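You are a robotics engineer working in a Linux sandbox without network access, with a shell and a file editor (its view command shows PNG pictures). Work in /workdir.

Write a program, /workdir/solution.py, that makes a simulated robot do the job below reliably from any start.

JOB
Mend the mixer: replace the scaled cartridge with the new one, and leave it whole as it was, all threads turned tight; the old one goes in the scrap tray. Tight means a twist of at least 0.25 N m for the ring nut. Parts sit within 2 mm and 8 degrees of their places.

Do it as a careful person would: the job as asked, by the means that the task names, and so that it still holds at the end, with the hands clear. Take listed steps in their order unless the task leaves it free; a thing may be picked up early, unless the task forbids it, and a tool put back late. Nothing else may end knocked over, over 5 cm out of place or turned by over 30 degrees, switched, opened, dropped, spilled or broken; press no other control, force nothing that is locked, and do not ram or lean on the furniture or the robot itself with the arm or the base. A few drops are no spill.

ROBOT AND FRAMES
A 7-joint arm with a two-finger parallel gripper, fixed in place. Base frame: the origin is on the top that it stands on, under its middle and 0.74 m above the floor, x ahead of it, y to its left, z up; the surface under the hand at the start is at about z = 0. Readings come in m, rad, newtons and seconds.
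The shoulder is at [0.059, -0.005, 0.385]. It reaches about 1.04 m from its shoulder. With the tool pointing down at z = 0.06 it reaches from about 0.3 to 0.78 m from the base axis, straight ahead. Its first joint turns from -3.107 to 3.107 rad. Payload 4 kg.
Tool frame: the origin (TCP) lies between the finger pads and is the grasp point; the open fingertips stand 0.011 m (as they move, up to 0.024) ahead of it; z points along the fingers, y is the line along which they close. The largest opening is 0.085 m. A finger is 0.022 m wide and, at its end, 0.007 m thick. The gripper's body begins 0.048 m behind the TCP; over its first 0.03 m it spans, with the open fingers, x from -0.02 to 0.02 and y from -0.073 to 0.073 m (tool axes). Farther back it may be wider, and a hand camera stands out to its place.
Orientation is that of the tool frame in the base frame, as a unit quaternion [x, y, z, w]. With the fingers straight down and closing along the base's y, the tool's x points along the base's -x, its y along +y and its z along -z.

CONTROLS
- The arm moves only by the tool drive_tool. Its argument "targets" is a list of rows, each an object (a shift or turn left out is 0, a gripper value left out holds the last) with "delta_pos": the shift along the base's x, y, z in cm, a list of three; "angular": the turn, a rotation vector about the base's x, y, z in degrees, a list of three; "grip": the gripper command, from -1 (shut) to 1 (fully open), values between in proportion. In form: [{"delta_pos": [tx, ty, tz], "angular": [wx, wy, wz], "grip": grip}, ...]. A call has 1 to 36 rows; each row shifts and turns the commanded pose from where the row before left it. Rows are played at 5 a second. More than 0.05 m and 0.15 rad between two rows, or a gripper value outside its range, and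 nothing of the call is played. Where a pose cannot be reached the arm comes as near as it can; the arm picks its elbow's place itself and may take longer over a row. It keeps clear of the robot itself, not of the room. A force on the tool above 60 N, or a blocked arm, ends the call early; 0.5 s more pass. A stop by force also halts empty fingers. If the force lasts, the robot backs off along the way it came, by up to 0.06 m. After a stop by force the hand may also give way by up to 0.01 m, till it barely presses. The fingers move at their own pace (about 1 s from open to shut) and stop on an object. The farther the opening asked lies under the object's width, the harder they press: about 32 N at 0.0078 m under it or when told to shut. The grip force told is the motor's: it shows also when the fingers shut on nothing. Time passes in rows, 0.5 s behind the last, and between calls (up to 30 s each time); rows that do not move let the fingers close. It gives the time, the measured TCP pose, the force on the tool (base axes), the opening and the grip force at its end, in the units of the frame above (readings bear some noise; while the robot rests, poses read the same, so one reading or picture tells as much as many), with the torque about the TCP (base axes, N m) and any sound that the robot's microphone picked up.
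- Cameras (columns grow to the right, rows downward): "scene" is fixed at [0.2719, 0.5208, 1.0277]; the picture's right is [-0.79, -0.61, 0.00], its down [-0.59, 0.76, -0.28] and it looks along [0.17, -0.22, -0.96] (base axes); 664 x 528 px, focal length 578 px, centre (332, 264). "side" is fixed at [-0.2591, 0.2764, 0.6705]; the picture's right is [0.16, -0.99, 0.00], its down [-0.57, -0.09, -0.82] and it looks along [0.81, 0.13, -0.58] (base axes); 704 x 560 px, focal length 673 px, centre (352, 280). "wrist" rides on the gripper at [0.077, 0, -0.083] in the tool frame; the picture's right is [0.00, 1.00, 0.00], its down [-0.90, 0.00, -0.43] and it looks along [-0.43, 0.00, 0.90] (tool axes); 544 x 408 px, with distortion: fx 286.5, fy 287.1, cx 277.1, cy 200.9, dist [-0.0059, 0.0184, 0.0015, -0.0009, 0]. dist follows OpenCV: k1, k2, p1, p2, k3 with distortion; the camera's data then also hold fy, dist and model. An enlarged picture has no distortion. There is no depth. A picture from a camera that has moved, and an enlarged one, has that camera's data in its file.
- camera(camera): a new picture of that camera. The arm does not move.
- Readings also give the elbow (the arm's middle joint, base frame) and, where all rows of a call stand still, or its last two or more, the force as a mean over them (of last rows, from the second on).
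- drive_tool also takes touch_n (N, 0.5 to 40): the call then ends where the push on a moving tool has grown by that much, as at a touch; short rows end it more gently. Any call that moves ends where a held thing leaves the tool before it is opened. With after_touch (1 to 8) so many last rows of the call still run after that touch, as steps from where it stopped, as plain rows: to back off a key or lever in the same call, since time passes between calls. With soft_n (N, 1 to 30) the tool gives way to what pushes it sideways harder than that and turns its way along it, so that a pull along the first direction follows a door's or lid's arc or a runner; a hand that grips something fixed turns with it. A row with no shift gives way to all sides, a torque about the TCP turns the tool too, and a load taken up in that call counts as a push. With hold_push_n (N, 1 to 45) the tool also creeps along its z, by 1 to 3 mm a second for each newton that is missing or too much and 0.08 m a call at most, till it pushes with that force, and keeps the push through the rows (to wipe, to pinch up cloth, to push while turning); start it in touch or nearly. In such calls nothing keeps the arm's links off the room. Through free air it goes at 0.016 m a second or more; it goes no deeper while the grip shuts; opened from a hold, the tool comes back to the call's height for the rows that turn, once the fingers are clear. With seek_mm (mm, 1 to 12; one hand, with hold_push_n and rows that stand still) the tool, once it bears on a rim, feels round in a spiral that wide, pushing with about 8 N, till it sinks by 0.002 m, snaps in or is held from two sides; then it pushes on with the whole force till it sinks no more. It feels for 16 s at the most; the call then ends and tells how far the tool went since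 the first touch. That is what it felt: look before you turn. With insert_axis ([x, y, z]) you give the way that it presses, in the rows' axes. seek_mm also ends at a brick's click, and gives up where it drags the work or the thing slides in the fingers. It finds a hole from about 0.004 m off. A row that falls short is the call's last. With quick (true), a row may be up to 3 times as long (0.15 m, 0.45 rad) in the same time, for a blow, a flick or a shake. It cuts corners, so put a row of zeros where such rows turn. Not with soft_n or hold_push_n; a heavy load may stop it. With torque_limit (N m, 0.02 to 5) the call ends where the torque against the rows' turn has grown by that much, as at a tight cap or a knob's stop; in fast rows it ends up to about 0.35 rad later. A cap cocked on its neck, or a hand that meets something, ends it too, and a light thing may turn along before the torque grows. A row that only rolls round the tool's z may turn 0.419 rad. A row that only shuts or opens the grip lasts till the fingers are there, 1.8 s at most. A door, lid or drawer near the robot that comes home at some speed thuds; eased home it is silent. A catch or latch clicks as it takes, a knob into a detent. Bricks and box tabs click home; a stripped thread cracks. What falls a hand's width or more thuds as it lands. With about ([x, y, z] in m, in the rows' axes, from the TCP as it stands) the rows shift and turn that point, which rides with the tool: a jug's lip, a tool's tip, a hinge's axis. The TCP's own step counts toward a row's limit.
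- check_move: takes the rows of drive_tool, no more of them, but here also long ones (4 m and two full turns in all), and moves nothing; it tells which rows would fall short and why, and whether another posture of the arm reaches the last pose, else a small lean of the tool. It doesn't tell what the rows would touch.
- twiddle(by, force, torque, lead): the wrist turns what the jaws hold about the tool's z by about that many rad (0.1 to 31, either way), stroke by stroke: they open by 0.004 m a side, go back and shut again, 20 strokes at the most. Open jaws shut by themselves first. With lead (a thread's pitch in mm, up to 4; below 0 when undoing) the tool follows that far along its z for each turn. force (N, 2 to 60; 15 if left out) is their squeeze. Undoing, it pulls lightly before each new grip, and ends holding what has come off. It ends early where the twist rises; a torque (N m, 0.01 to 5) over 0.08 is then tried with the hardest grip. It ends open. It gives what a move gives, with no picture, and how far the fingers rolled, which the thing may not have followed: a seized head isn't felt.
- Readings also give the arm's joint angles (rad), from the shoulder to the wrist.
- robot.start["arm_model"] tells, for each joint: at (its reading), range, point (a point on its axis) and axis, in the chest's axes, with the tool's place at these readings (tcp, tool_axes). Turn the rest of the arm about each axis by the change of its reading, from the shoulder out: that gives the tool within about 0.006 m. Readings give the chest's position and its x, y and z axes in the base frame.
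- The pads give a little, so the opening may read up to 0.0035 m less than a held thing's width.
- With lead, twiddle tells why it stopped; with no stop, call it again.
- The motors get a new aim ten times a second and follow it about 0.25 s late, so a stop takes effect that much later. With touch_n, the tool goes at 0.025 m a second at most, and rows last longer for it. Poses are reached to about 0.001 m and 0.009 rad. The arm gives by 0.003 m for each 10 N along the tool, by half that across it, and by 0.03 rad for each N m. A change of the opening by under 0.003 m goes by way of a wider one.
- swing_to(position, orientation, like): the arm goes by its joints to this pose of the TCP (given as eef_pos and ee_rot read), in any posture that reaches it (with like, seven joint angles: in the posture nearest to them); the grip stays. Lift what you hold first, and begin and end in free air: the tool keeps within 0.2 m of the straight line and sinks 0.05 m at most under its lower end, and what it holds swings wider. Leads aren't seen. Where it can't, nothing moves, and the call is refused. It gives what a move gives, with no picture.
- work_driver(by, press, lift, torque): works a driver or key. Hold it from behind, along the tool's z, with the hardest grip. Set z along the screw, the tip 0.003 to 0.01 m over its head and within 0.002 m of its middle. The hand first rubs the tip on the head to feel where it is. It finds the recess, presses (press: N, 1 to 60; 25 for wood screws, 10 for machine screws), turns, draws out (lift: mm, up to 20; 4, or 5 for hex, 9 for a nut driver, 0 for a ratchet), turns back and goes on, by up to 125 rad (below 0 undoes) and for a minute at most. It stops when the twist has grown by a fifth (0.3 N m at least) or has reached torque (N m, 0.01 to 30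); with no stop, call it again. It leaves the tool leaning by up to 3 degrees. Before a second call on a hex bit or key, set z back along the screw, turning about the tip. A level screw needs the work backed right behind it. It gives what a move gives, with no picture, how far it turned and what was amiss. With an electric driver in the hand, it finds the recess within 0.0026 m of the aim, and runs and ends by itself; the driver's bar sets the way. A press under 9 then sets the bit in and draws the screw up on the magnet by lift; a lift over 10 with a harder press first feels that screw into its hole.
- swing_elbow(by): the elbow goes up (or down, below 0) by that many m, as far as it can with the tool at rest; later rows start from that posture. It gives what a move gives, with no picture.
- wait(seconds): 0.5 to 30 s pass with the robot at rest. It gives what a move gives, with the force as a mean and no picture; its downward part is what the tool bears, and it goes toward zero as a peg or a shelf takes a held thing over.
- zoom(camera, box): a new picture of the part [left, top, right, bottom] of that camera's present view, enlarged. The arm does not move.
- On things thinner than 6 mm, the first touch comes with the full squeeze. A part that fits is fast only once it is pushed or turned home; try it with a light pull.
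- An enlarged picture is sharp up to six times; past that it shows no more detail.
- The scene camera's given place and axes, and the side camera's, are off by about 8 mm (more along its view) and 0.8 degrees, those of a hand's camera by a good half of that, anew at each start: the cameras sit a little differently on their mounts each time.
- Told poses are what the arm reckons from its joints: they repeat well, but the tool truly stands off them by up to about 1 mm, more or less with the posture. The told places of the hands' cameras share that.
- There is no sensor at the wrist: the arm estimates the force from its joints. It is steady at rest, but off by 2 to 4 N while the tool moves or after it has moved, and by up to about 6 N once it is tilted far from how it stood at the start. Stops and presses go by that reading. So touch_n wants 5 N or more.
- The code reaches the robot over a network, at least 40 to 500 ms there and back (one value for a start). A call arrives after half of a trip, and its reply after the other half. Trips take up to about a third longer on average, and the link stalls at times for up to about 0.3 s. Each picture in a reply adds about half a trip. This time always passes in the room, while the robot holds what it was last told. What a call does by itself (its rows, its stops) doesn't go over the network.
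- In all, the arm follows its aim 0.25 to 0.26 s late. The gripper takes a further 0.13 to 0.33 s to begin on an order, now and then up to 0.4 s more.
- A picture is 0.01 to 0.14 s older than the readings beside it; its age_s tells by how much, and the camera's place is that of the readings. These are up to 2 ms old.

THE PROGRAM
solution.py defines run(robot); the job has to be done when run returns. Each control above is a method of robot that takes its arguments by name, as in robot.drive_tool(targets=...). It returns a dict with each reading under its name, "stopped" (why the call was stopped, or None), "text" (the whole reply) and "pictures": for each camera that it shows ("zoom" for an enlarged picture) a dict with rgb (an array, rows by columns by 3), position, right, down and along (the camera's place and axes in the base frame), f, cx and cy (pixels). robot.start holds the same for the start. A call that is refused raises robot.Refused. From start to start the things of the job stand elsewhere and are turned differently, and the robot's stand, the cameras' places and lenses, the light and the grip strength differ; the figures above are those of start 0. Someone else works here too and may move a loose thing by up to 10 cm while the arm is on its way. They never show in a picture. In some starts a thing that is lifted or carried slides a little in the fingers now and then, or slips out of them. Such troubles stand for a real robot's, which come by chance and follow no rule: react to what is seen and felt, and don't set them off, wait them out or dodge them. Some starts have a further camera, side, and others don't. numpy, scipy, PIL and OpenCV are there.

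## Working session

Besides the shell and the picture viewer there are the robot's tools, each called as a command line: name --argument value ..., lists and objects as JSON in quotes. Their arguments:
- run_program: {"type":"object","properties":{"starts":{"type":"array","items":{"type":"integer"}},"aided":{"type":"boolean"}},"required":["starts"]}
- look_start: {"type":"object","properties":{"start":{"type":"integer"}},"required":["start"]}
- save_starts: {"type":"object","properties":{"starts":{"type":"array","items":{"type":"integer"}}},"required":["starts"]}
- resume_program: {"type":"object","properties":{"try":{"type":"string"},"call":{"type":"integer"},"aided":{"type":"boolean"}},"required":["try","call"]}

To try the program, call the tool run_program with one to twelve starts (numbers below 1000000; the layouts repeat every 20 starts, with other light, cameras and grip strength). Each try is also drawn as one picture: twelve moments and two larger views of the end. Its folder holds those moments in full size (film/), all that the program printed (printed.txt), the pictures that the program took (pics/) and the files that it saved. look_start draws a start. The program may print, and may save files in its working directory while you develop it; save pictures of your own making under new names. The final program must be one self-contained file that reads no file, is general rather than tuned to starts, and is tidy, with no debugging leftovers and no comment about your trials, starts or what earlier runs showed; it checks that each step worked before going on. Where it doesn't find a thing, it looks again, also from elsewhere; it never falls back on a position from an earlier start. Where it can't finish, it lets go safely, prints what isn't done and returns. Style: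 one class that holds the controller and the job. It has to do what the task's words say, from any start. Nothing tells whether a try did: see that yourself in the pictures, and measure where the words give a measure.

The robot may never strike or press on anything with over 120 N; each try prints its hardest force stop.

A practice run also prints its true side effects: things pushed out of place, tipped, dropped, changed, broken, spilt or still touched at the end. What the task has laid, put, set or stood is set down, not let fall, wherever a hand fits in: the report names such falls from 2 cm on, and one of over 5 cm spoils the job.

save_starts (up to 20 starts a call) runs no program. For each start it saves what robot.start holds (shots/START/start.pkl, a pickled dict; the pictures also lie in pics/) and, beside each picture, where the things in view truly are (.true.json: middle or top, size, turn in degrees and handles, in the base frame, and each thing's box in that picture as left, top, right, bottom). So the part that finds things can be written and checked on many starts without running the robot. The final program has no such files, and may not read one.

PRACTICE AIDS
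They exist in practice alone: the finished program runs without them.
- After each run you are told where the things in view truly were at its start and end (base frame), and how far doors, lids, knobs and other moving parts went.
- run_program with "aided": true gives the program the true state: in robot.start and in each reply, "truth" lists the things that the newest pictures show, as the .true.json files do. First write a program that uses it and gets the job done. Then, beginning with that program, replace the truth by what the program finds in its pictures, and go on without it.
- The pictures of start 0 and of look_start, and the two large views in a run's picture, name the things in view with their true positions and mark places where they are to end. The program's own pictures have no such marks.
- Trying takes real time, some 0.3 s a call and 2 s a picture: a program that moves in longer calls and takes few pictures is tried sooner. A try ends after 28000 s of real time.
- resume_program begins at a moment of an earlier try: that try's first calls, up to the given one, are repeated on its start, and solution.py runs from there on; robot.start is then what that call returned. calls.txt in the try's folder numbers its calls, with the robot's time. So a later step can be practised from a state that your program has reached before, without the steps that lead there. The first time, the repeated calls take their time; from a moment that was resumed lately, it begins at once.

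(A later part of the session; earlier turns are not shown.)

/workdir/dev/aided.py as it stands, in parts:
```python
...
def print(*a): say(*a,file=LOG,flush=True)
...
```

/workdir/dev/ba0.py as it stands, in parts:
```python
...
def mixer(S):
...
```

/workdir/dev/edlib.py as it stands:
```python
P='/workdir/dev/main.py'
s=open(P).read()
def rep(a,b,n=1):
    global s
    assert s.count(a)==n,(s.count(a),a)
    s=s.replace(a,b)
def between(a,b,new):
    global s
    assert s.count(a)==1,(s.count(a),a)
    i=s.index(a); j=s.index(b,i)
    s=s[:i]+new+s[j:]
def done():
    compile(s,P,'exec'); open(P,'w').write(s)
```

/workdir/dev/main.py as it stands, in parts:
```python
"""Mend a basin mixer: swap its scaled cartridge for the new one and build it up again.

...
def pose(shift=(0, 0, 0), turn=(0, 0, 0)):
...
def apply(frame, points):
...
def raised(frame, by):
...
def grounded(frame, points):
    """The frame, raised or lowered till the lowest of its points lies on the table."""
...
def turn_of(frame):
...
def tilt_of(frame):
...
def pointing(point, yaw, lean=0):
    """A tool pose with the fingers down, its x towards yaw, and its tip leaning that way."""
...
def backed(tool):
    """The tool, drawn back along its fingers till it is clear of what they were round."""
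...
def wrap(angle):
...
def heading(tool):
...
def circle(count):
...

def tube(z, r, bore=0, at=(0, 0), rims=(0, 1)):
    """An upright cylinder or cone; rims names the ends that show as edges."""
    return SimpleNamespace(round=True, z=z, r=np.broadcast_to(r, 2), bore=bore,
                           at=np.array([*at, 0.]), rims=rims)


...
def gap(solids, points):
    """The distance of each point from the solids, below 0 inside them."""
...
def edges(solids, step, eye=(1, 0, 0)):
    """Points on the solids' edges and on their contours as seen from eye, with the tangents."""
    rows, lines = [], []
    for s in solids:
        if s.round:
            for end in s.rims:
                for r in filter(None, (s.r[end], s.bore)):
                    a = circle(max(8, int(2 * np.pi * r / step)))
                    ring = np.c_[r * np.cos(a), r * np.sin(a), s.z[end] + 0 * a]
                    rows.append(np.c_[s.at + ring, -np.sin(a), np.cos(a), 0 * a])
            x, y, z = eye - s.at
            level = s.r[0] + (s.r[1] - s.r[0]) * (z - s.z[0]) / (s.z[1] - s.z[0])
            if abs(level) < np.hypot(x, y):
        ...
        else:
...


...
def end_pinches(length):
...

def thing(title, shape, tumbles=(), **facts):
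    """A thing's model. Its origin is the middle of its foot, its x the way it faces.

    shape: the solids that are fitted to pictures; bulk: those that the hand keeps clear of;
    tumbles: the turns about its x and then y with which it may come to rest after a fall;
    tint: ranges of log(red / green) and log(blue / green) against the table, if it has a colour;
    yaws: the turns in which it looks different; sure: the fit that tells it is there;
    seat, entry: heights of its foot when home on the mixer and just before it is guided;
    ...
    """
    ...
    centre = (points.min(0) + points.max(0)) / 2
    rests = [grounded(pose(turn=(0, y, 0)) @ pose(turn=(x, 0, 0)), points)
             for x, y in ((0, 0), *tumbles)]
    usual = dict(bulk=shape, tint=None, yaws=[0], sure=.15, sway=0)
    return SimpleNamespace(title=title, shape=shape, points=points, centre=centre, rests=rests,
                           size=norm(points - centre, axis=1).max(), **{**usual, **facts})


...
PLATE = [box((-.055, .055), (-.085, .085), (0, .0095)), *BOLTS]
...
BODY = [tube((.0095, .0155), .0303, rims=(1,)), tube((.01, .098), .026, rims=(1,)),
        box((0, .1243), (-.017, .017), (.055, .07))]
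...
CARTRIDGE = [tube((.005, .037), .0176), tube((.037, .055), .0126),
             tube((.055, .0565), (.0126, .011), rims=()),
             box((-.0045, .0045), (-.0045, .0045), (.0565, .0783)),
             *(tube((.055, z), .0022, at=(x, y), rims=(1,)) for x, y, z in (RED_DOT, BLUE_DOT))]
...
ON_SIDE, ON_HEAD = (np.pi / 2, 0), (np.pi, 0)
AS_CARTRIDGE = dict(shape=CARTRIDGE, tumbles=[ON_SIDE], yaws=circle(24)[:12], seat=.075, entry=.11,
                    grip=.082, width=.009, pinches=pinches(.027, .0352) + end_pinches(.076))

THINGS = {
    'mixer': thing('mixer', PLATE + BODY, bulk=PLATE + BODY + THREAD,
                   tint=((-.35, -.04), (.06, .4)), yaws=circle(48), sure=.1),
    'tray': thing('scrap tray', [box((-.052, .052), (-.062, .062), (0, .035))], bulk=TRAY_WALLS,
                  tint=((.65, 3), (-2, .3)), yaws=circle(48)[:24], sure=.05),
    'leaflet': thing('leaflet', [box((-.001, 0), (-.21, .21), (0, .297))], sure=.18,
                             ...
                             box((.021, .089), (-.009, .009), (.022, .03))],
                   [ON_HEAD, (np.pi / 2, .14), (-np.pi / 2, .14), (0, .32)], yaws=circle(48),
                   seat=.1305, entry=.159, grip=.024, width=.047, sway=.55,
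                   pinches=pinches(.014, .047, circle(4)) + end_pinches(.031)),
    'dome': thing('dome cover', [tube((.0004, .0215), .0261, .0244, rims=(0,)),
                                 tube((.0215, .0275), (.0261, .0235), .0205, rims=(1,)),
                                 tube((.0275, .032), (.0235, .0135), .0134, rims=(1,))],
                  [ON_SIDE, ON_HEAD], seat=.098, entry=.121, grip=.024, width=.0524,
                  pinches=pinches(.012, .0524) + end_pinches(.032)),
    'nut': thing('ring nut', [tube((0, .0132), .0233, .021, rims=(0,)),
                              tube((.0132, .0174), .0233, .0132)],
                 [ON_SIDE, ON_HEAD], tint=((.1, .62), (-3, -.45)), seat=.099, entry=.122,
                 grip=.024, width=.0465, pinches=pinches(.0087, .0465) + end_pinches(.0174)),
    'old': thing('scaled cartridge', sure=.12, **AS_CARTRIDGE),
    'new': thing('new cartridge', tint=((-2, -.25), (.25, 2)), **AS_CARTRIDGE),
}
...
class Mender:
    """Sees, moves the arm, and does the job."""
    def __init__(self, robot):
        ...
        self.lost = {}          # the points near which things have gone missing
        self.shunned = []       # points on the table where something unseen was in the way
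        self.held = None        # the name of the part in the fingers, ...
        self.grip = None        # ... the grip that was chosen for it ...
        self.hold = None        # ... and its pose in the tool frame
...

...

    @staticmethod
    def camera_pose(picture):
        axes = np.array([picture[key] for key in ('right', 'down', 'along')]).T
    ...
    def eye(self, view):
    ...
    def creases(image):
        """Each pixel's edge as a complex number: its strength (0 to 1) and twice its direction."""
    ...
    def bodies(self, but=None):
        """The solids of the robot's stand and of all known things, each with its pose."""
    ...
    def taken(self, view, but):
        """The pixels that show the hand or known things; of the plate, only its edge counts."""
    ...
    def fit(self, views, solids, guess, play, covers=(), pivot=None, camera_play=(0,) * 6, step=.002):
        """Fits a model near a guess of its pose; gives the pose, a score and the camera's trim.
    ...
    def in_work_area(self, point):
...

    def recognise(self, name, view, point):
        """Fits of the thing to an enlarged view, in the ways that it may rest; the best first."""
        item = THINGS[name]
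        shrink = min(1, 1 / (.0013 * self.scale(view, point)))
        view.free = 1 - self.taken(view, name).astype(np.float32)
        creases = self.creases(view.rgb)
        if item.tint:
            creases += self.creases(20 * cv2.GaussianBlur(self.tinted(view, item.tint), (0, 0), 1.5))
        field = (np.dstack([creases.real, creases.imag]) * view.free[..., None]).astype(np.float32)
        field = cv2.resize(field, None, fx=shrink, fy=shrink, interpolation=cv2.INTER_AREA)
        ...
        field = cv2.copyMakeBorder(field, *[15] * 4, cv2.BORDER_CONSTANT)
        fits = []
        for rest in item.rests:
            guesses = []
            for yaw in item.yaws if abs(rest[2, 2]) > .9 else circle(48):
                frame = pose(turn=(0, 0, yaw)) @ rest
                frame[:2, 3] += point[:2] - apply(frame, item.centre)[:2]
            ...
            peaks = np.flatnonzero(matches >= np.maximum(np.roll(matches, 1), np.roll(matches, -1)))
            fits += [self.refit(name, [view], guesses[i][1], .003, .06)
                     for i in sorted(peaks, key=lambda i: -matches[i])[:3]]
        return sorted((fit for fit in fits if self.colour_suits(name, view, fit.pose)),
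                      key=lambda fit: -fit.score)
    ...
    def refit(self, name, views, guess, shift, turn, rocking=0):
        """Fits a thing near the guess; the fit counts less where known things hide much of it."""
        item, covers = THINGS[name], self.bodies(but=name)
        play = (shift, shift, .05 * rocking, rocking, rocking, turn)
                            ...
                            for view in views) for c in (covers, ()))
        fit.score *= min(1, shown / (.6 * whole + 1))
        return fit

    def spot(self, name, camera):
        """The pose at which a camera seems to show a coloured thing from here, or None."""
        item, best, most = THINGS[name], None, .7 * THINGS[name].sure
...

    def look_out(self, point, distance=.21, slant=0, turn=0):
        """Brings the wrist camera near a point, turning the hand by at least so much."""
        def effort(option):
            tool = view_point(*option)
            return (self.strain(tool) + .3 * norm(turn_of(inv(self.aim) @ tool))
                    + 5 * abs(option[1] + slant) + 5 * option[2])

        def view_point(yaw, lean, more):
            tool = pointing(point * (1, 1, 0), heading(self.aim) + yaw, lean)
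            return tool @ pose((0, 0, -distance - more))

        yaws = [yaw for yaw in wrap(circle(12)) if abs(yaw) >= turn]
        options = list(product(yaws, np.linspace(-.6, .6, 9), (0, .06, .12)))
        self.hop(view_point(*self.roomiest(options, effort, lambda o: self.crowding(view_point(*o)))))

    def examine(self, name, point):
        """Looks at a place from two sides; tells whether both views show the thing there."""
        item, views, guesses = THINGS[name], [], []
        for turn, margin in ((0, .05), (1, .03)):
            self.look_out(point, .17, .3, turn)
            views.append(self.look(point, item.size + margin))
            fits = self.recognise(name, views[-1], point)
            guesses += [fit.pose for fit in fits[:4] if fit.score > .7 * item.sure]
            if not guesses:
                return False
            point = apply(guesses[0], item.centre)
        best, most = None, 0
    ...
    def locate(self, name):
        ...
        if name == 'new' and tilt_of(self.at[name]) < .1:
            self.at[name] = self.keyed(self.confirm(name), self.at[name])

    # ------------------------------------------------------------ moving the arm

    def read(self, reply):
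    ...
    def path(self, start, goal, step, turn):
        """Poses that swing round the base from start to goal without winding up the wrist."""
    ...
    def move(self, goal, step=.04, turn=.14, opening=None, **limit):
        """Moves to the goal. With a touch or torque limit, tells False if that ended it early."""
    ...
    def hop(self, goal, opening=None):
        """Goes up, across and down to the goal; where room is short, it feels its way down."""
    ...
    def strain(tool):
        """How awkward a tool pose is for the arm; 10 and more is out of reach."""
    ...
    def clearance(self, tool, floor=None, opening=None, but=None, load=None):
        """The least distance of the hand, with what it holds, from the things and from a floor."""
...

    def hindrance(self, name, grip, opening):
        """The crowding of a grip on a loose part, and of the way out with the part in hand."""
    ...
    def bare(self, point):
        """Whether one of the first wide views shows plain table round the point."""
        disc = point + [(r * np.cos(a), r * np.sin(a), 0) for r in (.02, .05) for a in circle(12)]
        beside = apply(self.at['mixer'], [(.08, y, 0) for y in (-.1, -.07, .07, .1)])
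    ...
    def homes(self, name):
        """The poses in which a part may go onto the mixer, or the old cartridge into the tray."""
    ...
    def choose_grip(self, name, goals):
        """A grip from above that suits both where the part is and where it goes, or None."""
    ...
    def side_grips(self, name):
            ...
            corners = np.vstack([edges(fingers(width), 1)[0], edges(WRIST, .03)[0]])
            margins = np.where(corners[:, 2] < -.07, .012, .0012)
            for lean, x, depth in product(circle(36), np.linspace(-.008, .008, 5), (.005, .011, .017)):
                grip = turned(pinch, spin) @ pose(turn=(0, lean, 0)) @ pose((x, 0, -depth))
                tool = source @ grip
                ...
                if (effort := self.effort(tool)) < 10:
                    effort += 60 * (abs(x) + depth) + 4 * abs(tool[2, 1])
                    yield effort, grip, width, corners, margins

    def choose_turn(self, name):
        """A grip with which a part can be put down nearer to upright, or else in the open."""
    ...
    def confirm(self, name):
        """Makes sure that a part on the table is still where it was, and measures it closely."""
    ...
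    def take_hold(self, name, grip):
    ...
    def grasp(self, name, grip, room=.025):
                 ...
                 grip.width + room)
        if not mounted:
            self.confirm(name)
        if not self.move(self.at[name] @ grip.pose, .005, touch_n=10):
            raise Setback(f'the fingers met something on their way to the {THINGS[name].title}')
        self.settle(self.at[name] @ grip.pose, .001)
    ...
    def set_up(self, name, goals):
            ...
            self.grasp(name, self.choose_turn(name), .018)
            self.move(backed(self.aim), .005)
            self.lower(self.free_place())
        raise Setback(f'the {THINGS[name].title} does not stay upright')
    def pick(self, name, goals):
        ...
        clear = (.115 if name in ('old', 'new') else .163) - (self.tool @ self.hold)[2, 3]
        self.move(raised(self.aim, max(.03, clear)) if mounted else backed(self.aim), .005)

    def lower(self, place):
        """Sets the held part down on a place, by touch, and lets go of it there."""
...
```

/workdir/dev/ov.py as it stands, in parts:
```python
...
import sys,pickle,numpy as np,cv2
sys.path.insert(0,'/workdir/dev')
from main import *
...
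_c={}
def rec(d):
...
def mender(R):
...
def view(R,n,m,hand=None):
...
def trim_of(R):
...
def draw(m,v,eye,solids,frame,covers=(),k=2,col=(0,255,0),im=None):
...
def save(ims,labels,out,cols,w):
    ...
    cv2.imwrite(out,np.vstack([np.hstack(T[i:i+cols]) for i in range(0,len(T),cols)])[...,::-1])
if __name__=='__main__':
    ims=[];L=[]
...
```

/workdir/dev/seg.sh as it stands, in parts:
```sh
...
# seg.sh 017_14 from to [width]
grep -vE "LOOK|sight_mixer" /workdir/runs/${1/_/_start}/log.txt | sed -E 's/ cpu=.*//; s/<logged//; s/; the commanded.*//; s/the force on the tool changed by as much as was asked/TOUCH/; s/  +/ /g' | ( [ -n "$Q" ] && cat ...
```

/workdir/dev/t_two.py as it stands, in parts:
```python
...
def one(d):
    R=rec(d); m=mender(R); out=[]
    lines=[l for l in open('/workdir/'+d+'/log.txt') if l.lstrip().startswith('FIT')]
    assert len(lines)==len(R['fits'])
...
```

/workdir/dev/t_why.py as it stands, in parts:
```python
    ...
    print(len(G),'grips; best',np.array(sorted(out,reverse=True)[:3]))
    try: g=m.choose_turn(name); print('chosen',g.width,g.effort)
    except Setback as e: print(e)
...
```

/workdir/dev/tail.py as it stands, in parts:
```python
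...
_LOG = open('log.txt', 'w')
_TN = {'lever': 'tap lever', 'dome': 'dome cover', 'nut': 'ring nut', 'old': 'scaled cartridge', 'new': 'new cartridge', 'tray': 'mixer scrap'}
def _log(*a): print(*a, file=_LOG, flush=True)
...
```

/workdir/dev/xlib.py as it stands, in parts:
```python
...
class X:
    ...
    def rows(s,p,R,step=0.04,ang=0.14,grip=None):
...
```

View /workdir/pics/o.png

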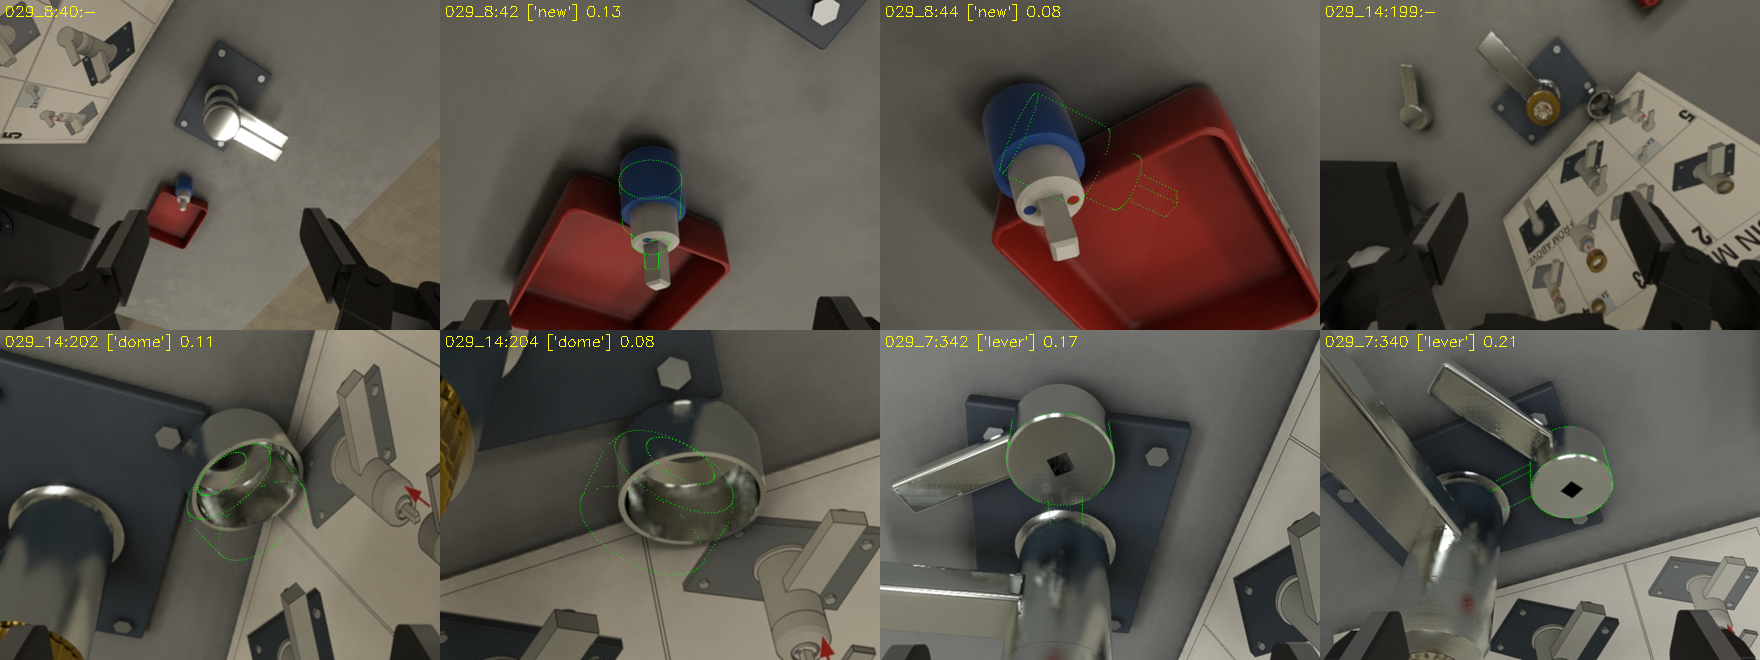

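```bash
cd /workdir && cp dev/main.py dev/main_v4.py && python - <<'E'
import sys; sys.path.insert(0,'/workdir/dev')
from edlib import *
rep("""    usual = dict(bulk=shape, tint=None, yaws=[0], sure=.15, sway=0)
    return SimpleNamespace(title=title, shape=shape, points=points, centre=centre, rests=rests,
                           size=norm(points - centre, axis=1).max(), **{**usual, **facts})
""","""    propped = [grounded(pose(turn=by * axis) @ rest, points)
               for rest, axis, by in product(rests, np.eye(3)[:2], (-.55, -.25, .25, .55))]
    usual = dict(bulk=shape, tint=None, yaws=[0], sure=.15, sway=0)
    return SimpleNamespace(title=title, shape=shape, points=points, centre=centre, rests=rests,
                           propped=propped, size=norm(points - centre, axis=1).max(),
                           **{**usual, **facts})
""")
rep("""    def recognise(self, name, view, point):
        \"\"\"Fits of the thing to an enlarged view, in the ways that it may rest; the best first.\"\"\"
""","""    def recognise(self, name, view, point, propped=False):
        \"\"\"Fits of the thing to an enlarged view, in the ways that it may lie; the best first.\"\"\"
""")
rep("""        fits = []
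        for rest in item.rests:
            guesses = []
            for yaw in item.yaws if abs(rest[2, 2]) > .9 else circle(48):
""","""        likely = []
        for rest in item.propped if propped else item.rests:
            guesses = []
            for yaw in item.yaws if abs(rest[2, 2]) > .99 else circle(48):
""")
rep("""            fits += [self.refit(name, [view], guesses[i][1], .003, .06)
                     for i in sorted(peaks, key=lambda i: -matches[i])[:3]]
""","""            likely += [guesses[i] for i in sorted(peaks, key=lambda i: -matches[i])[:3]]
        fits = [self.refit(name, [view], frame, .003, .06, .1 * propped)
                for _, frame in sorted(likely, key=lambda guess: -guess[0])[:20]]
""")
rep("""        fit.score *= min(1, shown / (.6 * whole + 1))
        return fit
""","""        fit.score *= min(1, shown / (.6 * whole + 1))
        if 'mixer' in self.at:
            fit.score *= gap(BODY, apply(inv(self.at['mixer']) @ fit.pose, item.points)).min() > -.006
        return fit
""")
rep("""        \"\"\"Fits a thing near the guess; the fit counts less where known things hide much of it.\"\"\"
""","""        \"\"\"Fits a thing near the guess; it counts less if hidden, and not if inside the mixer.\"\"\"
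""")
rep("""            fits = self.recognise(name, views[-1], point)
            guesses +=""","""            fits = self.recognise(name, views[-1], point)
            if name != 'tray' and fits and .4 < fits[0].score / item.sure < 1.4:
                fits = [*fits[:2], *self.recognise(name, views[-1], point, True)[:3]]
                fits.sort(key=lambda fit: -fit.score)
            guesses +=""")
rep("fit.pose for fit in fits[:4] if fit.score > .7 * item.sure]","fit.pose for fit in fits[:5] if fit.score > .7 * item.sure]")
done()
E
cat > dev/t_ex.py <<'E'
"""t_ex.py run:view ... | all run...  replay examine on recorded pairs of views"""
import sys,time,re,collections; sys.path.insert(0,'/workdir/dev')
from ov import *
import ov
from multiprocessing import Pool
np.set_printoptions(precision=3,suppress=True,linewidth=200)
TN={'lever':'tap lever','dome':'dome cover','nut':'ring nut','old':'scaled cartridge','new':'new cartridge'}
def events(d):
    out=[];vs=[]
    for l in open('/workdir/runs/'+d.replace('_','_start')+'/log.txt'):
        if re.match(r'\d+ LOOK examine',l): vs.append(int(l.split()[0]))
        if l.startswith(('SETBACK','STEP')): vs=[]
        if l.startswith('EXAMINE'):
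            k=re.match(r'EXAMINE (\w+) \[(.*?)\] (\w+) true (\[.*\]|None) (\w+)',l)
            if len(vs)==2 and k[1]!='tray' and k[4]!='None': out.append((d,vs,k[1],np.array(k[2].split(),float),k[3],np.array(eval(k[4])),int(k[5])))
            vs=[]
    return out
def one(e,pic=False):
    d,vs,name,point,was,true,tilt=e; R=rec(d); m=mender(R)
    f=[f for f in R['fits'] if f['views']==[vs[0]]][0]; m.trim=inv(view(R,vs[0],m).told)@f['eyes'][0]
    for s,fr in f['covers']:
        for k,i in THINGS.items():
            if len(i.bulk)==len(s) and (k=='leaflet' or str(vars(i.bulk[0]))[:60]==str(vars(s[0]))[:60]) and k!=name and k not in m.at: m.at[k]=fr; break
    if name=='old' and 'old' in m.at: m.at['new']=m.at.pop('old')
    V=[view(R,n,m) for n in vs]; it=iter(V); m.look=lambda *a,**k: next(it); m.look_out=lambda *a,**k: None
    sc=[]; rf=m.refit
    def refit(*a,**k):
        r=rf(*a,**k)
        if a[3]==.001: sc.append(round(float(r.score),2))
        return r
    m.refit=refit
    t=time.process_time(); ok=m.examine(name,point); txt=''; there=norm(true[:2]-point[:2])<.07; good=False
    if ok:
        err=norm(apply(m.at[name],THINGS[name].centre)-true)*1000; tl=np.degrees(tilt_of(m.at[name])); good=err<5 and abs(tl-tilt)<8
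        txt=f'err={err:.1f} tilt={tl:.0f}'
    kind='ok' if good else 'WRONG' if ok else 'MISS' if there else 'none'
    line=f'{d}:{vs[0]} {name} {kind} was={was} true tilt {tilt} {txt} {sc} cpu={time.process_time()-t:.0f}'
    if pic: return line,[draw(m,v,m.eye(v),THINGS[name].shape,m.at.get(name,pose((9,9,0)))) for v in V]
    return kind,line
def run(d):
    out=[];seen=[]
    for e in events(d):
        if any(e[2]==s[2] and norm(e[3]-s[3])<.01 and norm(e[5]-s[5])<.005 for s in seen): continue
        seen.append(e); out.append(one(e))
    ov._c.clear(); return out
if __name__=='__main__':
    if sys.argv[1]=='all':
        with Pool(2) as p: O=sum(p.map(run,sys.argv[2:],1),[])
        print(collections.Counter(k for k,_ in O)); [print(l) for k,l in O if k in('WRONG','MISS')]
        open('/tmp/t_ex.txt','w').write('\n'.join(l for _,l in O))
    else:
        ims=[];L=[]
        for a in sys.argv[1:]:
            d,n=a.split(':'); l,im=one([e for e in events(d) if e[1][0]==int(n)][0],True); print(l); ims+=im; L+=[a,'']
        save(ims,L,'/workdir/pics/o.png',4,440)
E
OMP_NUM_THREADS=1 python dev/t_ex.py 029_8:42 029_14:202 029_7:340 025_5:319 029_14:505 029_14:517
```

```text
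029_8:42 new MISS was=False true tilt 16  [0.13] cpu=16
029_14:202 dome MISS was=False true tilt 161  [0.13] cpu=20
029_7:340 lever ok was=True true tilt 176 err=2.2 tilt=177 [0.22, 0.15] cpu=31
025_5:319 lever MISS was=False true tilt 14  [0.23, 0.06] cpu=33
029_14:505 old MISS was=False true tilt 90  [0.14, 0.07] cpu=16
029_14:517 old none was=False true tilt 90  [0.12, 0.04] cpu=15
```

View /workdir/pics/o.png

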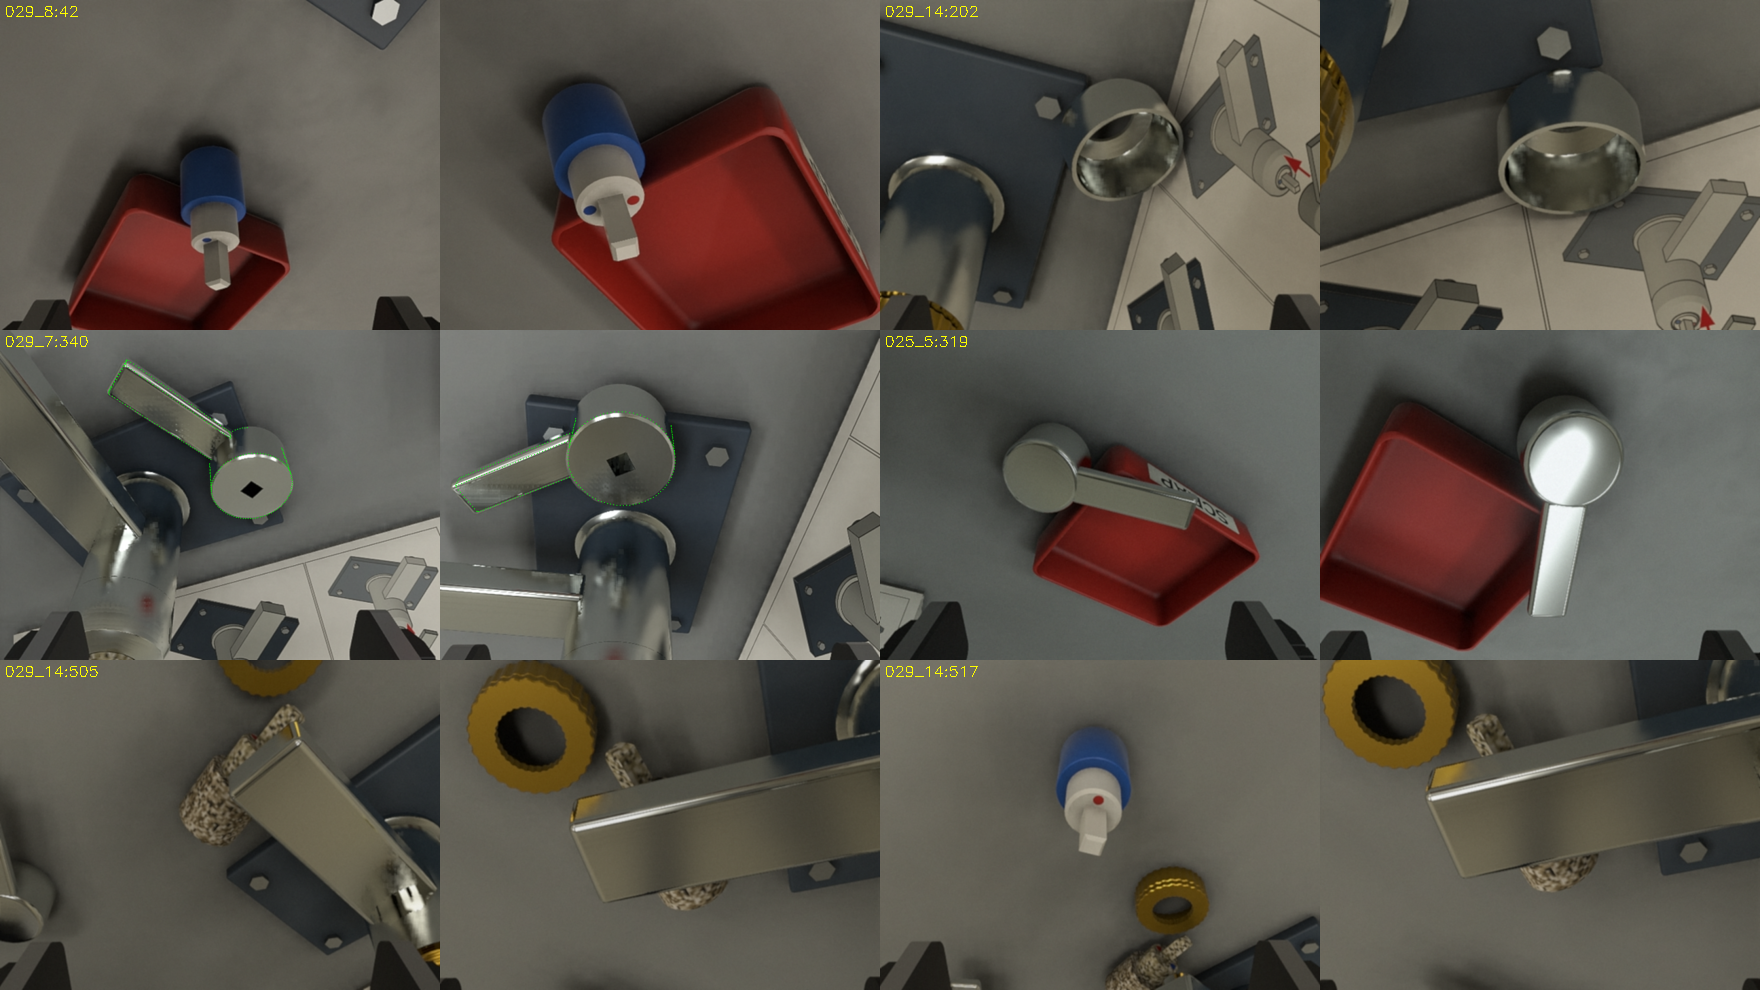

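```bash
cd /workdir && python - <<'E'
import sys; sys.path.insert(0,'/workdir/dev')
from edlib import *
rep("def thing(title, shape, tumbles=(), **facts):","def thing(title, shape, tumbles=(), props=(), **facts):")
rep("""    tumbles: the turns about its x and then y with which it may come to rest after a fall;
""","""    tumbles: the turns about its x and then y with which it may come to rest after a fall;
    props: such turns with which it may rest against something;
""")
between("""    rests = [grounded(pose(turn=(0, y, 0))""","""    usual = dict(""","""    rests, propped = ([grounded(pose(turn=(0, y, 0)) @ pose(turn=(x, 0, 0)), points)
                       for x, y in turns] for turns in (((0, 0), *tumbles), props))
""")
rep("""AS_CARTRIDGE = dict(shape=CARTRIDGE, tumbles=[ON_SIDE], yaws=circle(24)[:12], seat=.075, entry=.11,
                    grip=.082, width=.009, pinches=pinches(.027, .0352) + end_pinches(.076))
""","""ASLANT = [(x, 0) for x in (.25, .55, .9, 1.27, 1.87, 2.25, 2.6, 2.9)]
AS_CARTRIDGE = dict(shape=CARTRIDGE, tumbles=[ON_SIDE], props=ASLANT, yaws=circle(24)[:12],
                    seat=.075, entry=.11, grip=.082, width=.009,
                    pinches=pinches(.027, .0352) + end_pinches(.076))
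""")
rep("""                   [ON_HEAD, (np.pi / 2, .14), (-np.pi / 2, .14), (0, .32)], yaws=circle(48),
""","""                   [ON_HEAD, (np.pi / 2, .14), (-np.pi / 2, .14), (0, .32)],
                   list(product((0, .35, -.35, 1.57, -1.57, 2.8, -2.8, 3.14), (-.55, -.22, .25))),
                   yaws=circle(48),
""")
rep("[ON_SIDE, ON_HEAD], seat=.098","[ON_SIDE, ON_HEAD], ASLANT, seat=.098")
rep("[ON_SIDE, ON_HEAD], tint=","[ON_SIDE, ON_HEAD], ASLANT, tint=")
rep("if name != 'tray' and fits and .4 <","if fits and .4 <")
rep("""        view.free = 1 - self.taken(view, name).astype(np.float32)
        creases""","""        taken = self.taken(view, name)
        view.free = 1 - .5 * taken.astype(np.float32)
        creases""")
rep("(np.dstack([creases.real, creases.imag]) * view.free[..., None])","(np.dstack([creases.real, creases.imag]) * ~taken[..., None])")
done()
E
OMP_NUM_THREADS=1 python dev/t_ex.py 029_8:42 029_14:202 029_7:340 025_5:319 029_14:505 025_5:351
```

```text
029_8:42 new ok was=False true tilt 16 err=2.5 tilt=16 [0.21, 0.2] cpu=14
029_14:202 dome MISS was=False true tilt 161  [0.18, 0.03] cpu=13
029_7:340 lever ok was=True true tilt 176 err=1.8 tilt=176 [0.23, 0.18] cpu=25
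025_5:319 lever ok was=False true tilt 14 err=0.4 tilt=14 [0.23, 0.2] cpu=24
029_14:505 old MISS was=False true tilt 90  [0.14, 0.08] cpu=12
025_5:351 lever none was=False true tilt 14  [] cpu=12
```

View /workdir/pics/o.png

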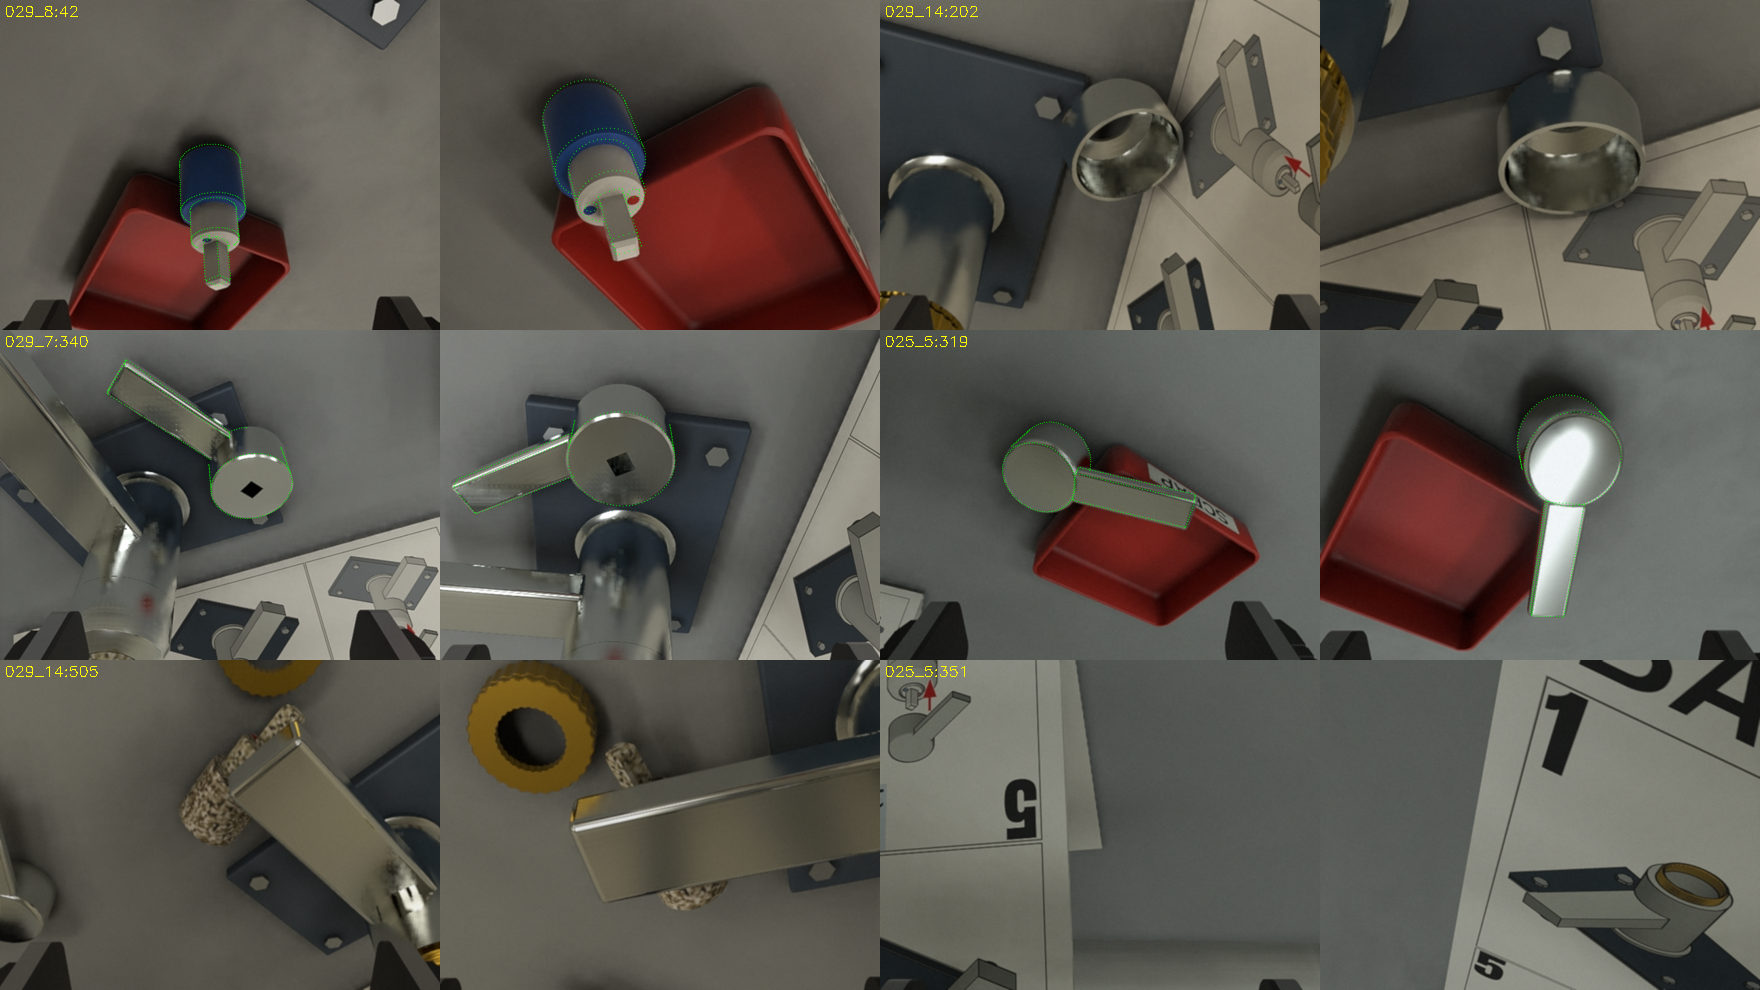

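```bash
cd /workdir && cat > /tmp/c.py <<'E'
import sys; sys.path.insert(0,'/workdir/dev')
import t_ex
from t_ex import *
e=[e for e in events('029_14') if e[1][0]==202][0]
orig=Mender.refit; rows=[]
def refit(s,name,views,guess,shift,turn,rocking=0):
    r=orig(s,name,views,guess,shift,turn,rocking); rows.append(([v.n for v in views],rocking,round(float(r.score),3),((apply(r.pose,THINGS[name].centre)-e[5])*1000).round(1),round(np.degrees(tilt_of(r.pose))),r.pose[:3,2].round(2))); return r
Mender.refit=refit
import cProfile,pstats
pr=cProfile.Profile(); pr.enable(); print(one(e)); pr.disable()
for key in ([202],[204],[202,204]):
    for r in sorted([r for r in rows if r[0]==key],key=lambda r:-r[2])[:7]: print(*r)
pstats.Stats(pr).sort_stats('cumtime').print_stats(14)
E
OMP_NUM_THREADS=1 python /tmp/c.py | cut -c1-150
```

```text
('MISS', '029_14:202 dome MISS was=False true tilt 161  [0.18, 0.03] cpu=15')
[202] 0 0.182 [-75.3 -26.6  11.2] 97 [-0.7   0.7  -0.12]
[202] 0.1 0.175 [-74.8 -26.2  11.2] 97 [-0.7   0.7  -0.12]
[202] 0.1 0.158 [ 0.7 -0.4  0.7] 162 [-0.21  0.23 -0.95]
[202] 0.1 0.154 [ 0.8 -0.2  0.9] 162 [-0.2   0.23 -0.95]
[202] 0.1 0.139 [ 0.2 -0.6 -0.8] 163 [-0.23  0.18 -0.96]
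[202] 0.1 0.128 [0.9 0.6 1.1] 153 [-0.35  0.3  -0.89]
[202] 0.1 0.125 [ 5.6  9.5 10.1] 79 [0.18 0.96 0.2 ]
[204] 0.1 0.132 [  7.4 -11.6   3.2] 134 [-0.48  0.54 -0.69]
[204] 0.1 0.12 [ 8.4 -8.2  5.1] 120 [-0.48  0.72 -0.5 ]
[204] 0.1 0.112 [ -1.4 -12.1   8.6] 60 [ 0.49 -0.71  0.5 ]
[204] 0.1 0.103 [-22.1   1.7   4.1] 39 [ 0.6  -0.18  0.78]
[204] 0.1 0.1 [ -6.8 -22.3   4.8] 62 [ 0.7  -0.54  0.47]
[204] 0.1 0.096 [-4.1  5.9 -2.6] 145 [-0.35  0.46 -0.82]
[204] 0.1 0.095 [-22.9  20.2  13. ] 60 [ 0.52 -0.69  0.5 ]
[202, 204] 0.1 0.15 [ 0.3 -0.1  0.2] 161 [-0.21  0.25 -0.94]
[202, 204] 0.1 0.147 [ 0.2 -0.   0.3] 161 [-0.21  0.25 -0.94]
[202, 204] 0.1 0.14 [-75.3 -26.6  11.2] 97 [-0.7   0.7  -0.12]
[202, 204] 0 0.139 [-75.3 -26.6  11.2] 97 [-0.7   0.7  -0.12]
[202, 204] 0 0.139 [ 0.5 -0.2  0.7] 162 [-0.2   0.24 -0.95]
[202, 204] 0 0.137 [ 0.7 -0.2  0.9] 162 [-0.19  0.23 -0.95]
[202, 204] 0.1 0.097 [ -2.5 -11.9   9.9] 60 [ 0.49 -0.72  0.5 ]
         2698965 function calls (2698762 primitive calls) in 14.756 seconds

   Ordered by: cumulative time
   List reduced from 308 to 14 due to restriction <14>

   ncalls  tottime  percall  cumtime  percall filename:lineno(function)
        1    0.001    0.001   14.757   14.757 /workdir/dev/t_ex.py:18(one)
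        1    0.002    0.002   14.659   14.659 /workdir/dev/main.py:621(examine)
        4    0.065    0.016   11.344    2.836 /workdir/dev/main.py:536(recognise)
       66    0.000    0.000    9.001    0.136 /workdir/dev/t_ex.py:27(refit)
       66    0.002    0.000    9.001    0.136 /tmp/c.py:6(refit)
       66    0.003    0.000    8.995    0.136 /workdir/dev/main.py:582(refit)
       66    0.034    0.001    8.306    0.126 /workdir/dev/main.py:459(fit)
     1348    0.469    0.000    5.557    0.004 /workdir/dev/main.py:394(outline)
      264    0.425    0.002    4.093    0.016 /workdir/dev/main.py:422(best_step)
    11088    2.573    0.000    2.882    0.000 /workdir/dev/main.py:431(pick)
     5962    1.888    0.000    2.845    0.000 /workdir/dev/main.py:90(gap)
      528    0.084    0.000    2.085    0.004 /workdir/dev/main.py:436(merit)
      868    1.839    0.002    1.839    0.002 {matchTemplate}
     5992    0.008    0.000    1.488    0.000 {built-in method builtins.sorted}
```

```bash
cd /workdir && python - <<'E'
import sys; sys.path.insert(0,'/workdir/dev')
from edlib import *
between("""        best, most = None, 0
        for guess, (rocking, weight)""","""    def still_there""","""        fits = [(weight, self.refit(name, views, guess, .003, .06, rocking))
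                for guess in guesses for rocking, weight in ((0, 1), (.1, .8))]
        for _, fit in sorted(fits, key=lambda entry: -entry[0] * entry[1].score)[:6]:
            lowest = apply(fit.pose, item.points)[:, 2].min()
            if lowest > -.005 and self.in_work_area(fit.pose[:3, 3]) and all(
                    self.refit(name, [view], fit.pose, .001, .01).score > .9 * item.sure
                    for view in views):
                self.at[name] = raised(fit.pose, -lowest * (lowest < .005))
                return True
        return False

""")
done()
E
(OMP_NUM_THREADS=1 python dev/t_ex.py all 029_5 029_7 029_8 029_9 029_10 029_14 025_5 025_14 025_10 024_49 > /tmp/tex.out 2>&1 &) ; sleep 5
```

```text
(no output)
```

```bash
cd /workdir && python - <<'E'
import sys; sys.path.insert(0,'/workdir/dev')
from edlib import *
between("""    def look_out(self""","""    def examine(self""","""    def look_out(self, point, distance=.21, slant=0, turn=0):
        \"\"\"Brings the wrist camera in plain sight of a point, turning the hand by at least so much.\"\"\"
        def view_point(yaw, lean, more):
            tool = pointing(point * (1, 1, 0), heading(self.aim) + yaw, lean)
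            return tool @ pose((0, 0, -distance - more))

        def effort(option):
            tool = view_point(*option)
            return (self.strain(tool) + .3 * norm(turn_of(inv(self.aim) @ tool))
                    + 5 * abs(option[1] + slant) + 5 * option[2])

        def crowding(option):
            tool = view_point(*option)
            rays = np.linspace(point * (1, 1, 0) + ring(.025, .02), (tool @ self.mount)[:3, 3], 40)
            hidden = [gap(solids, apply(inv(frame), rays)) < 0 for solids, frame in self.bodies()]
            return self.crowding(tool) + 7 * np.any(hidden, axis=(0, 1)).mean()

        yaws = [yaw for yaw in wrap(circle(12)) if abs(yaw) >= turn]
        options = list(product(yaws, np.linspace(-.6, .6, 9), (0, .06, .12)))
        self.hop(view_point(*self.roomiest(options, effort, crowding)))

""")
rep("""def tube(z, r""","""def ring(radius, height=0, count=12):
    return np.c_[radius * np.cos(circle(count)), radius * np.sin(circle(count)), [height] * count]


def tube(z, r""")
rep("""                    a = circle(max(8, int(2 * np.pi * r / step)))
                    ring = np.c_[r * np.cos(a), r * np.sin(a), s.z[end] + 0 * a]
                    rows.append(np.c_[s.at + ring, -np.sin(a), np.cos(a), 0 * a])
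""","""                    rim = ring(r, s.z[end], max(8, int(2 * np.pi * r / step)))
                    rows.append(np.c_[s.at + rim, np.cross((0, 0, 1 / r), rim)])
""")
rep("disc = point + [(r * np.cos(a), r * np.sin(a), 0) for r in (.02, .05) for a in circle(12)]","disc = point + np.vstack([ring(.02), ring(.05)])")
between("""    def hindrance(self""","""    @staticmethod
    def roomiest""","""    def overhang(self, tool, **options):
        \"\"\"The crowding of the way straight up from a pose.\"\"\"
        return sum(self.crowding(raised(tool, up), .004, **options) for up in (0, .025, .05))

    def way_out(self, tool, **options):
        \"\"\"Where to draw a gripped part before it is lifted, and the crowding of that way.\"\"\"
        def rated(shift, extra):
            out = pose(shift) @ tool
            halfway = self.crowding(pose(shift / 2) @ tool, .004, **options)
            return out, extra + halfway + self.overhang(out, **options)

        ways = [rated((backed(tool) - tool)[:3, 3], 0)]
        for shift in np.vstack([ring(.06, .003, 8), ring(.06, .02, 8)]):
            if min(cost for _, cost in ways) > 4:
                ways.append(rated(shift, 3))
        return min(ways, key=lambda way: way[1])

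    def hindrance(self, name, grip, opening):
        \"\"\"The crowding of a grip on a loose part, and of the ways in and out.\"\"\"
        tool, options = self.at[name] @ grip, dict(opening=opening, but=name)
        crowding = self.crowding(tool, .012, **options) + self.overhang(backed(tool), **options)
        crowding += 4 * sum(norm((tool - other) * (1, 1, 1, 40)) < .9 for other in self.missed)
        if crowding >= 10:
            return crowding + 30
        return crowding + self.way_out(tool, load=apply(inv(grip), THINGS[name].points), **options)[1]

""")
rep("""        self.shunned = []       # points on the table where something unseen was in the way
""","""        self.shunned = []       # points on the table where something unseen was in the way
        self.missed = []        # the tool poses of grips that came to nothing
""")
rep("""        if not mounted:
            self.confirm(name)
        if not self.move(self.at[name] @ grip.pose, .005, touch_n=10):""","""        if not mounted:
            self.confirm(name)
        self.missed.append(tool)
        if not self.move(self.at[name] @ grip.pose, .005, touch_n=10):""")
rep("""            self.confirm(name)
        self.take_hold(name, grip)
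""","""            self.confirm(name)
        self.take_hold(name, grip)
        self.missed.pop()
""")
rep("""            self.move(backed(self.aim), .005)
            self.lower(""","""            self.move(self.way_out(self.aim)[0], .005)
            self.lower(""")
rep("max(.03, clear)) if mounted else backed(self.aim), .005)","max(.03, clear)) if mounted else self.way_out(self.aim)[0], .005)")
rep("""                    pinches=pinches(.027, .0352) + end_pinches(.076))
""","""                    pinches=[*pinches(.027, .0352), *pinches(.05, .0252), *pinches(.07, .0105),
                             *end_pinches(.076)])
""")
rep("""pinches=pinches(.014, .047, circle(4)) + end_pinches(.031)),""","""pinches=pinches(.014, .047, circle(4)) + end_pinches(.031) + HANDLE_PINCHES),""")
rep("""ASLANT = [""","""HANDLE_PINCHES = [(pose((.06, 0, .026), (x, 0, 0)), width)
                  for x, width in zip(circle(4), (.018, .008) * 2)]
ASLANT = [""")
rep("""                    effort += 60 * (abs(x) + depth) + 4 * abs(tool[2, 1])
""","""                    effort += 60 * (abs(x) + depth + off_centre) + 4 * abs(tool[2, 1])
""")
rep("""            margins = np.where(corners[:, 2] < -.07, .012, .0012)
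""","""            margins = np.where(corners[:, 2] < -.07, .012, .0012)
            off_centre = norm((pinch - item.pinches[0][0])[:3, 3])
""")
done()
E
cat > dev/t_hem.py <<'E'
import sys,time,collections; sys.path.insert(0,'/workdir/dev')
from ov import *
np.set_printoptions(precision=3,suppress=True,linewidth=200)
rng=np.random.default_rng(int(sys.argv[1])); n=0; C=collections.Counter()
R=rec(sys.argv[3] if len(sys.argv)>3 else '028_60'); m=mender(R); m.trim=trim_of(R)
M=[f for f in R['fits'] if 'triangulate' in f['who']][-1]['pose']
m.overviews=[view(R,1,m)]
def place(name,T):
    P=apply(T,THINGS[name].points)
    if gap(PLATE[:1],apply(inv(M),P)).min()<0: T=raised(T,.0096); P=apply(T,THINGS[name].points); on=True
    else: on=False
    c=apply(inv(M)@T,THINGS[name].centre)
    if on and (abs(c[0])>.055 or abs(c[1])>.085): return None
    if min(gap(s,apply(inv(f),P)).min() for s,f in m.bodies(name))<0 or apply(inv(M),P)[:,0].min()<-.15: return None
    if min(gap(THINGS[name].bulk,apply(inv(T)@f,THINGS[k].points)).min() for k,f in m.at.items())<0: return None
    return T
while n<int(sys.argv[2]):
    m.at={'mixer':M,'tray':M@pose((.04,-.27,0)),'leaflet':M@pose((-rng.uniform(.1,.18),0,0),(0,-.47,0))}
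    name=rng.choice(['lever','nut','dome','new']); item=THINGS[name]; k=rng.choice(len(item.rests[:4])) if rng.random()<.5 else 0
    if name=='new': k=1
    for o,p in zip(rng.permutation([x for x in('lever','nut','dome','old') if x!=name])[:rng.integers(3)],((.12,.12,0),(.14,-.11,0))): m.at[o]=M@pose(p,(0,0,rng.uniform(-1,1)))
    r=rng.uniform(.05,.2); a=rng.uniform(0,6.28); T=place(name,M@pose((r*np.cos(a),r*np.sin(a),0),(0,0,rng.uniform(0,6.28)))@item.rests[k])
    if T is None: continue
    n+=1; m.at[name]=T; t=time.process_time(); c=apply(inv(M)@T,item.centre)
    try:
        g=m.choose_grip(name,m.homes(name)); kind='std'
        if not g: g=m.choose_turn(name); kind='turn'
        tool=T@g.pose; h=m.hindrance(name,g.pose,g.width+.018); out=m.way_out(tool,opening=g.width,but=name,load=apply(inv(g.pose),item.points))
        C[kind,g.width,'side' if norm((out[0]-backed(tool))[:3,3])>.001 else 'up']+=1
        if h>=10 or time.process_time()-t>25: print(n,name,'tilt %.0f'%np.degrees(tilt_of(T)),c,kind,g.width,'->%.0f'%np.degrees(tilt_of(g.rest)),'clear %.4f'%m.clearance(tool,opening=g.width+.018,but=name),'hind %.1f out %.1f'%(h,out[1]),'cpu %.1f'%(time.process_time()-t))
    except Setback as e: print(n,name,'tilt %.0f'%np.degrees(tilt_of(T)),c,'NONE','cpu %.1f'%(time.process_time()-t))
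print(C)
E
sed -i "s/    try: g=m.choose_turn(name); print('chosen',g.width,g.effort)/    try: t=time.time(); g=m.choose_turn(name); print('chosen',g.width,g.effort,m.hindrance(name,g.pose,g.width+.018),np.degrees(tilt_of(g.rest)),time.time()-t)/" dev/t_why.py; OMP_NUM_THREADS=1 python dev/t_why.py 029_5:548 029_9:518 029_14:615 | grep -E 'chosen|cannot|grips'; cat /tmp/tex.out
```

```text
193 grips; best [[  0.009   0.006   0.011  20.      5.185]
chosen 0.0105 7.658488674591423 2.6006753188364886 0.0 2.464616060256958
100 grips; best [[  0.017   0.013   0.011  20.      6.433]
chosen 0.0105 18.130884936161017 3 89.99999999999999 5.019012451171875
122 grips; best [[ 0.01   0.008  0.035 10.     2.024]
chosen 0.0352 14.291002173491515 4.405096846467341 90.0 7.484682321548462
```

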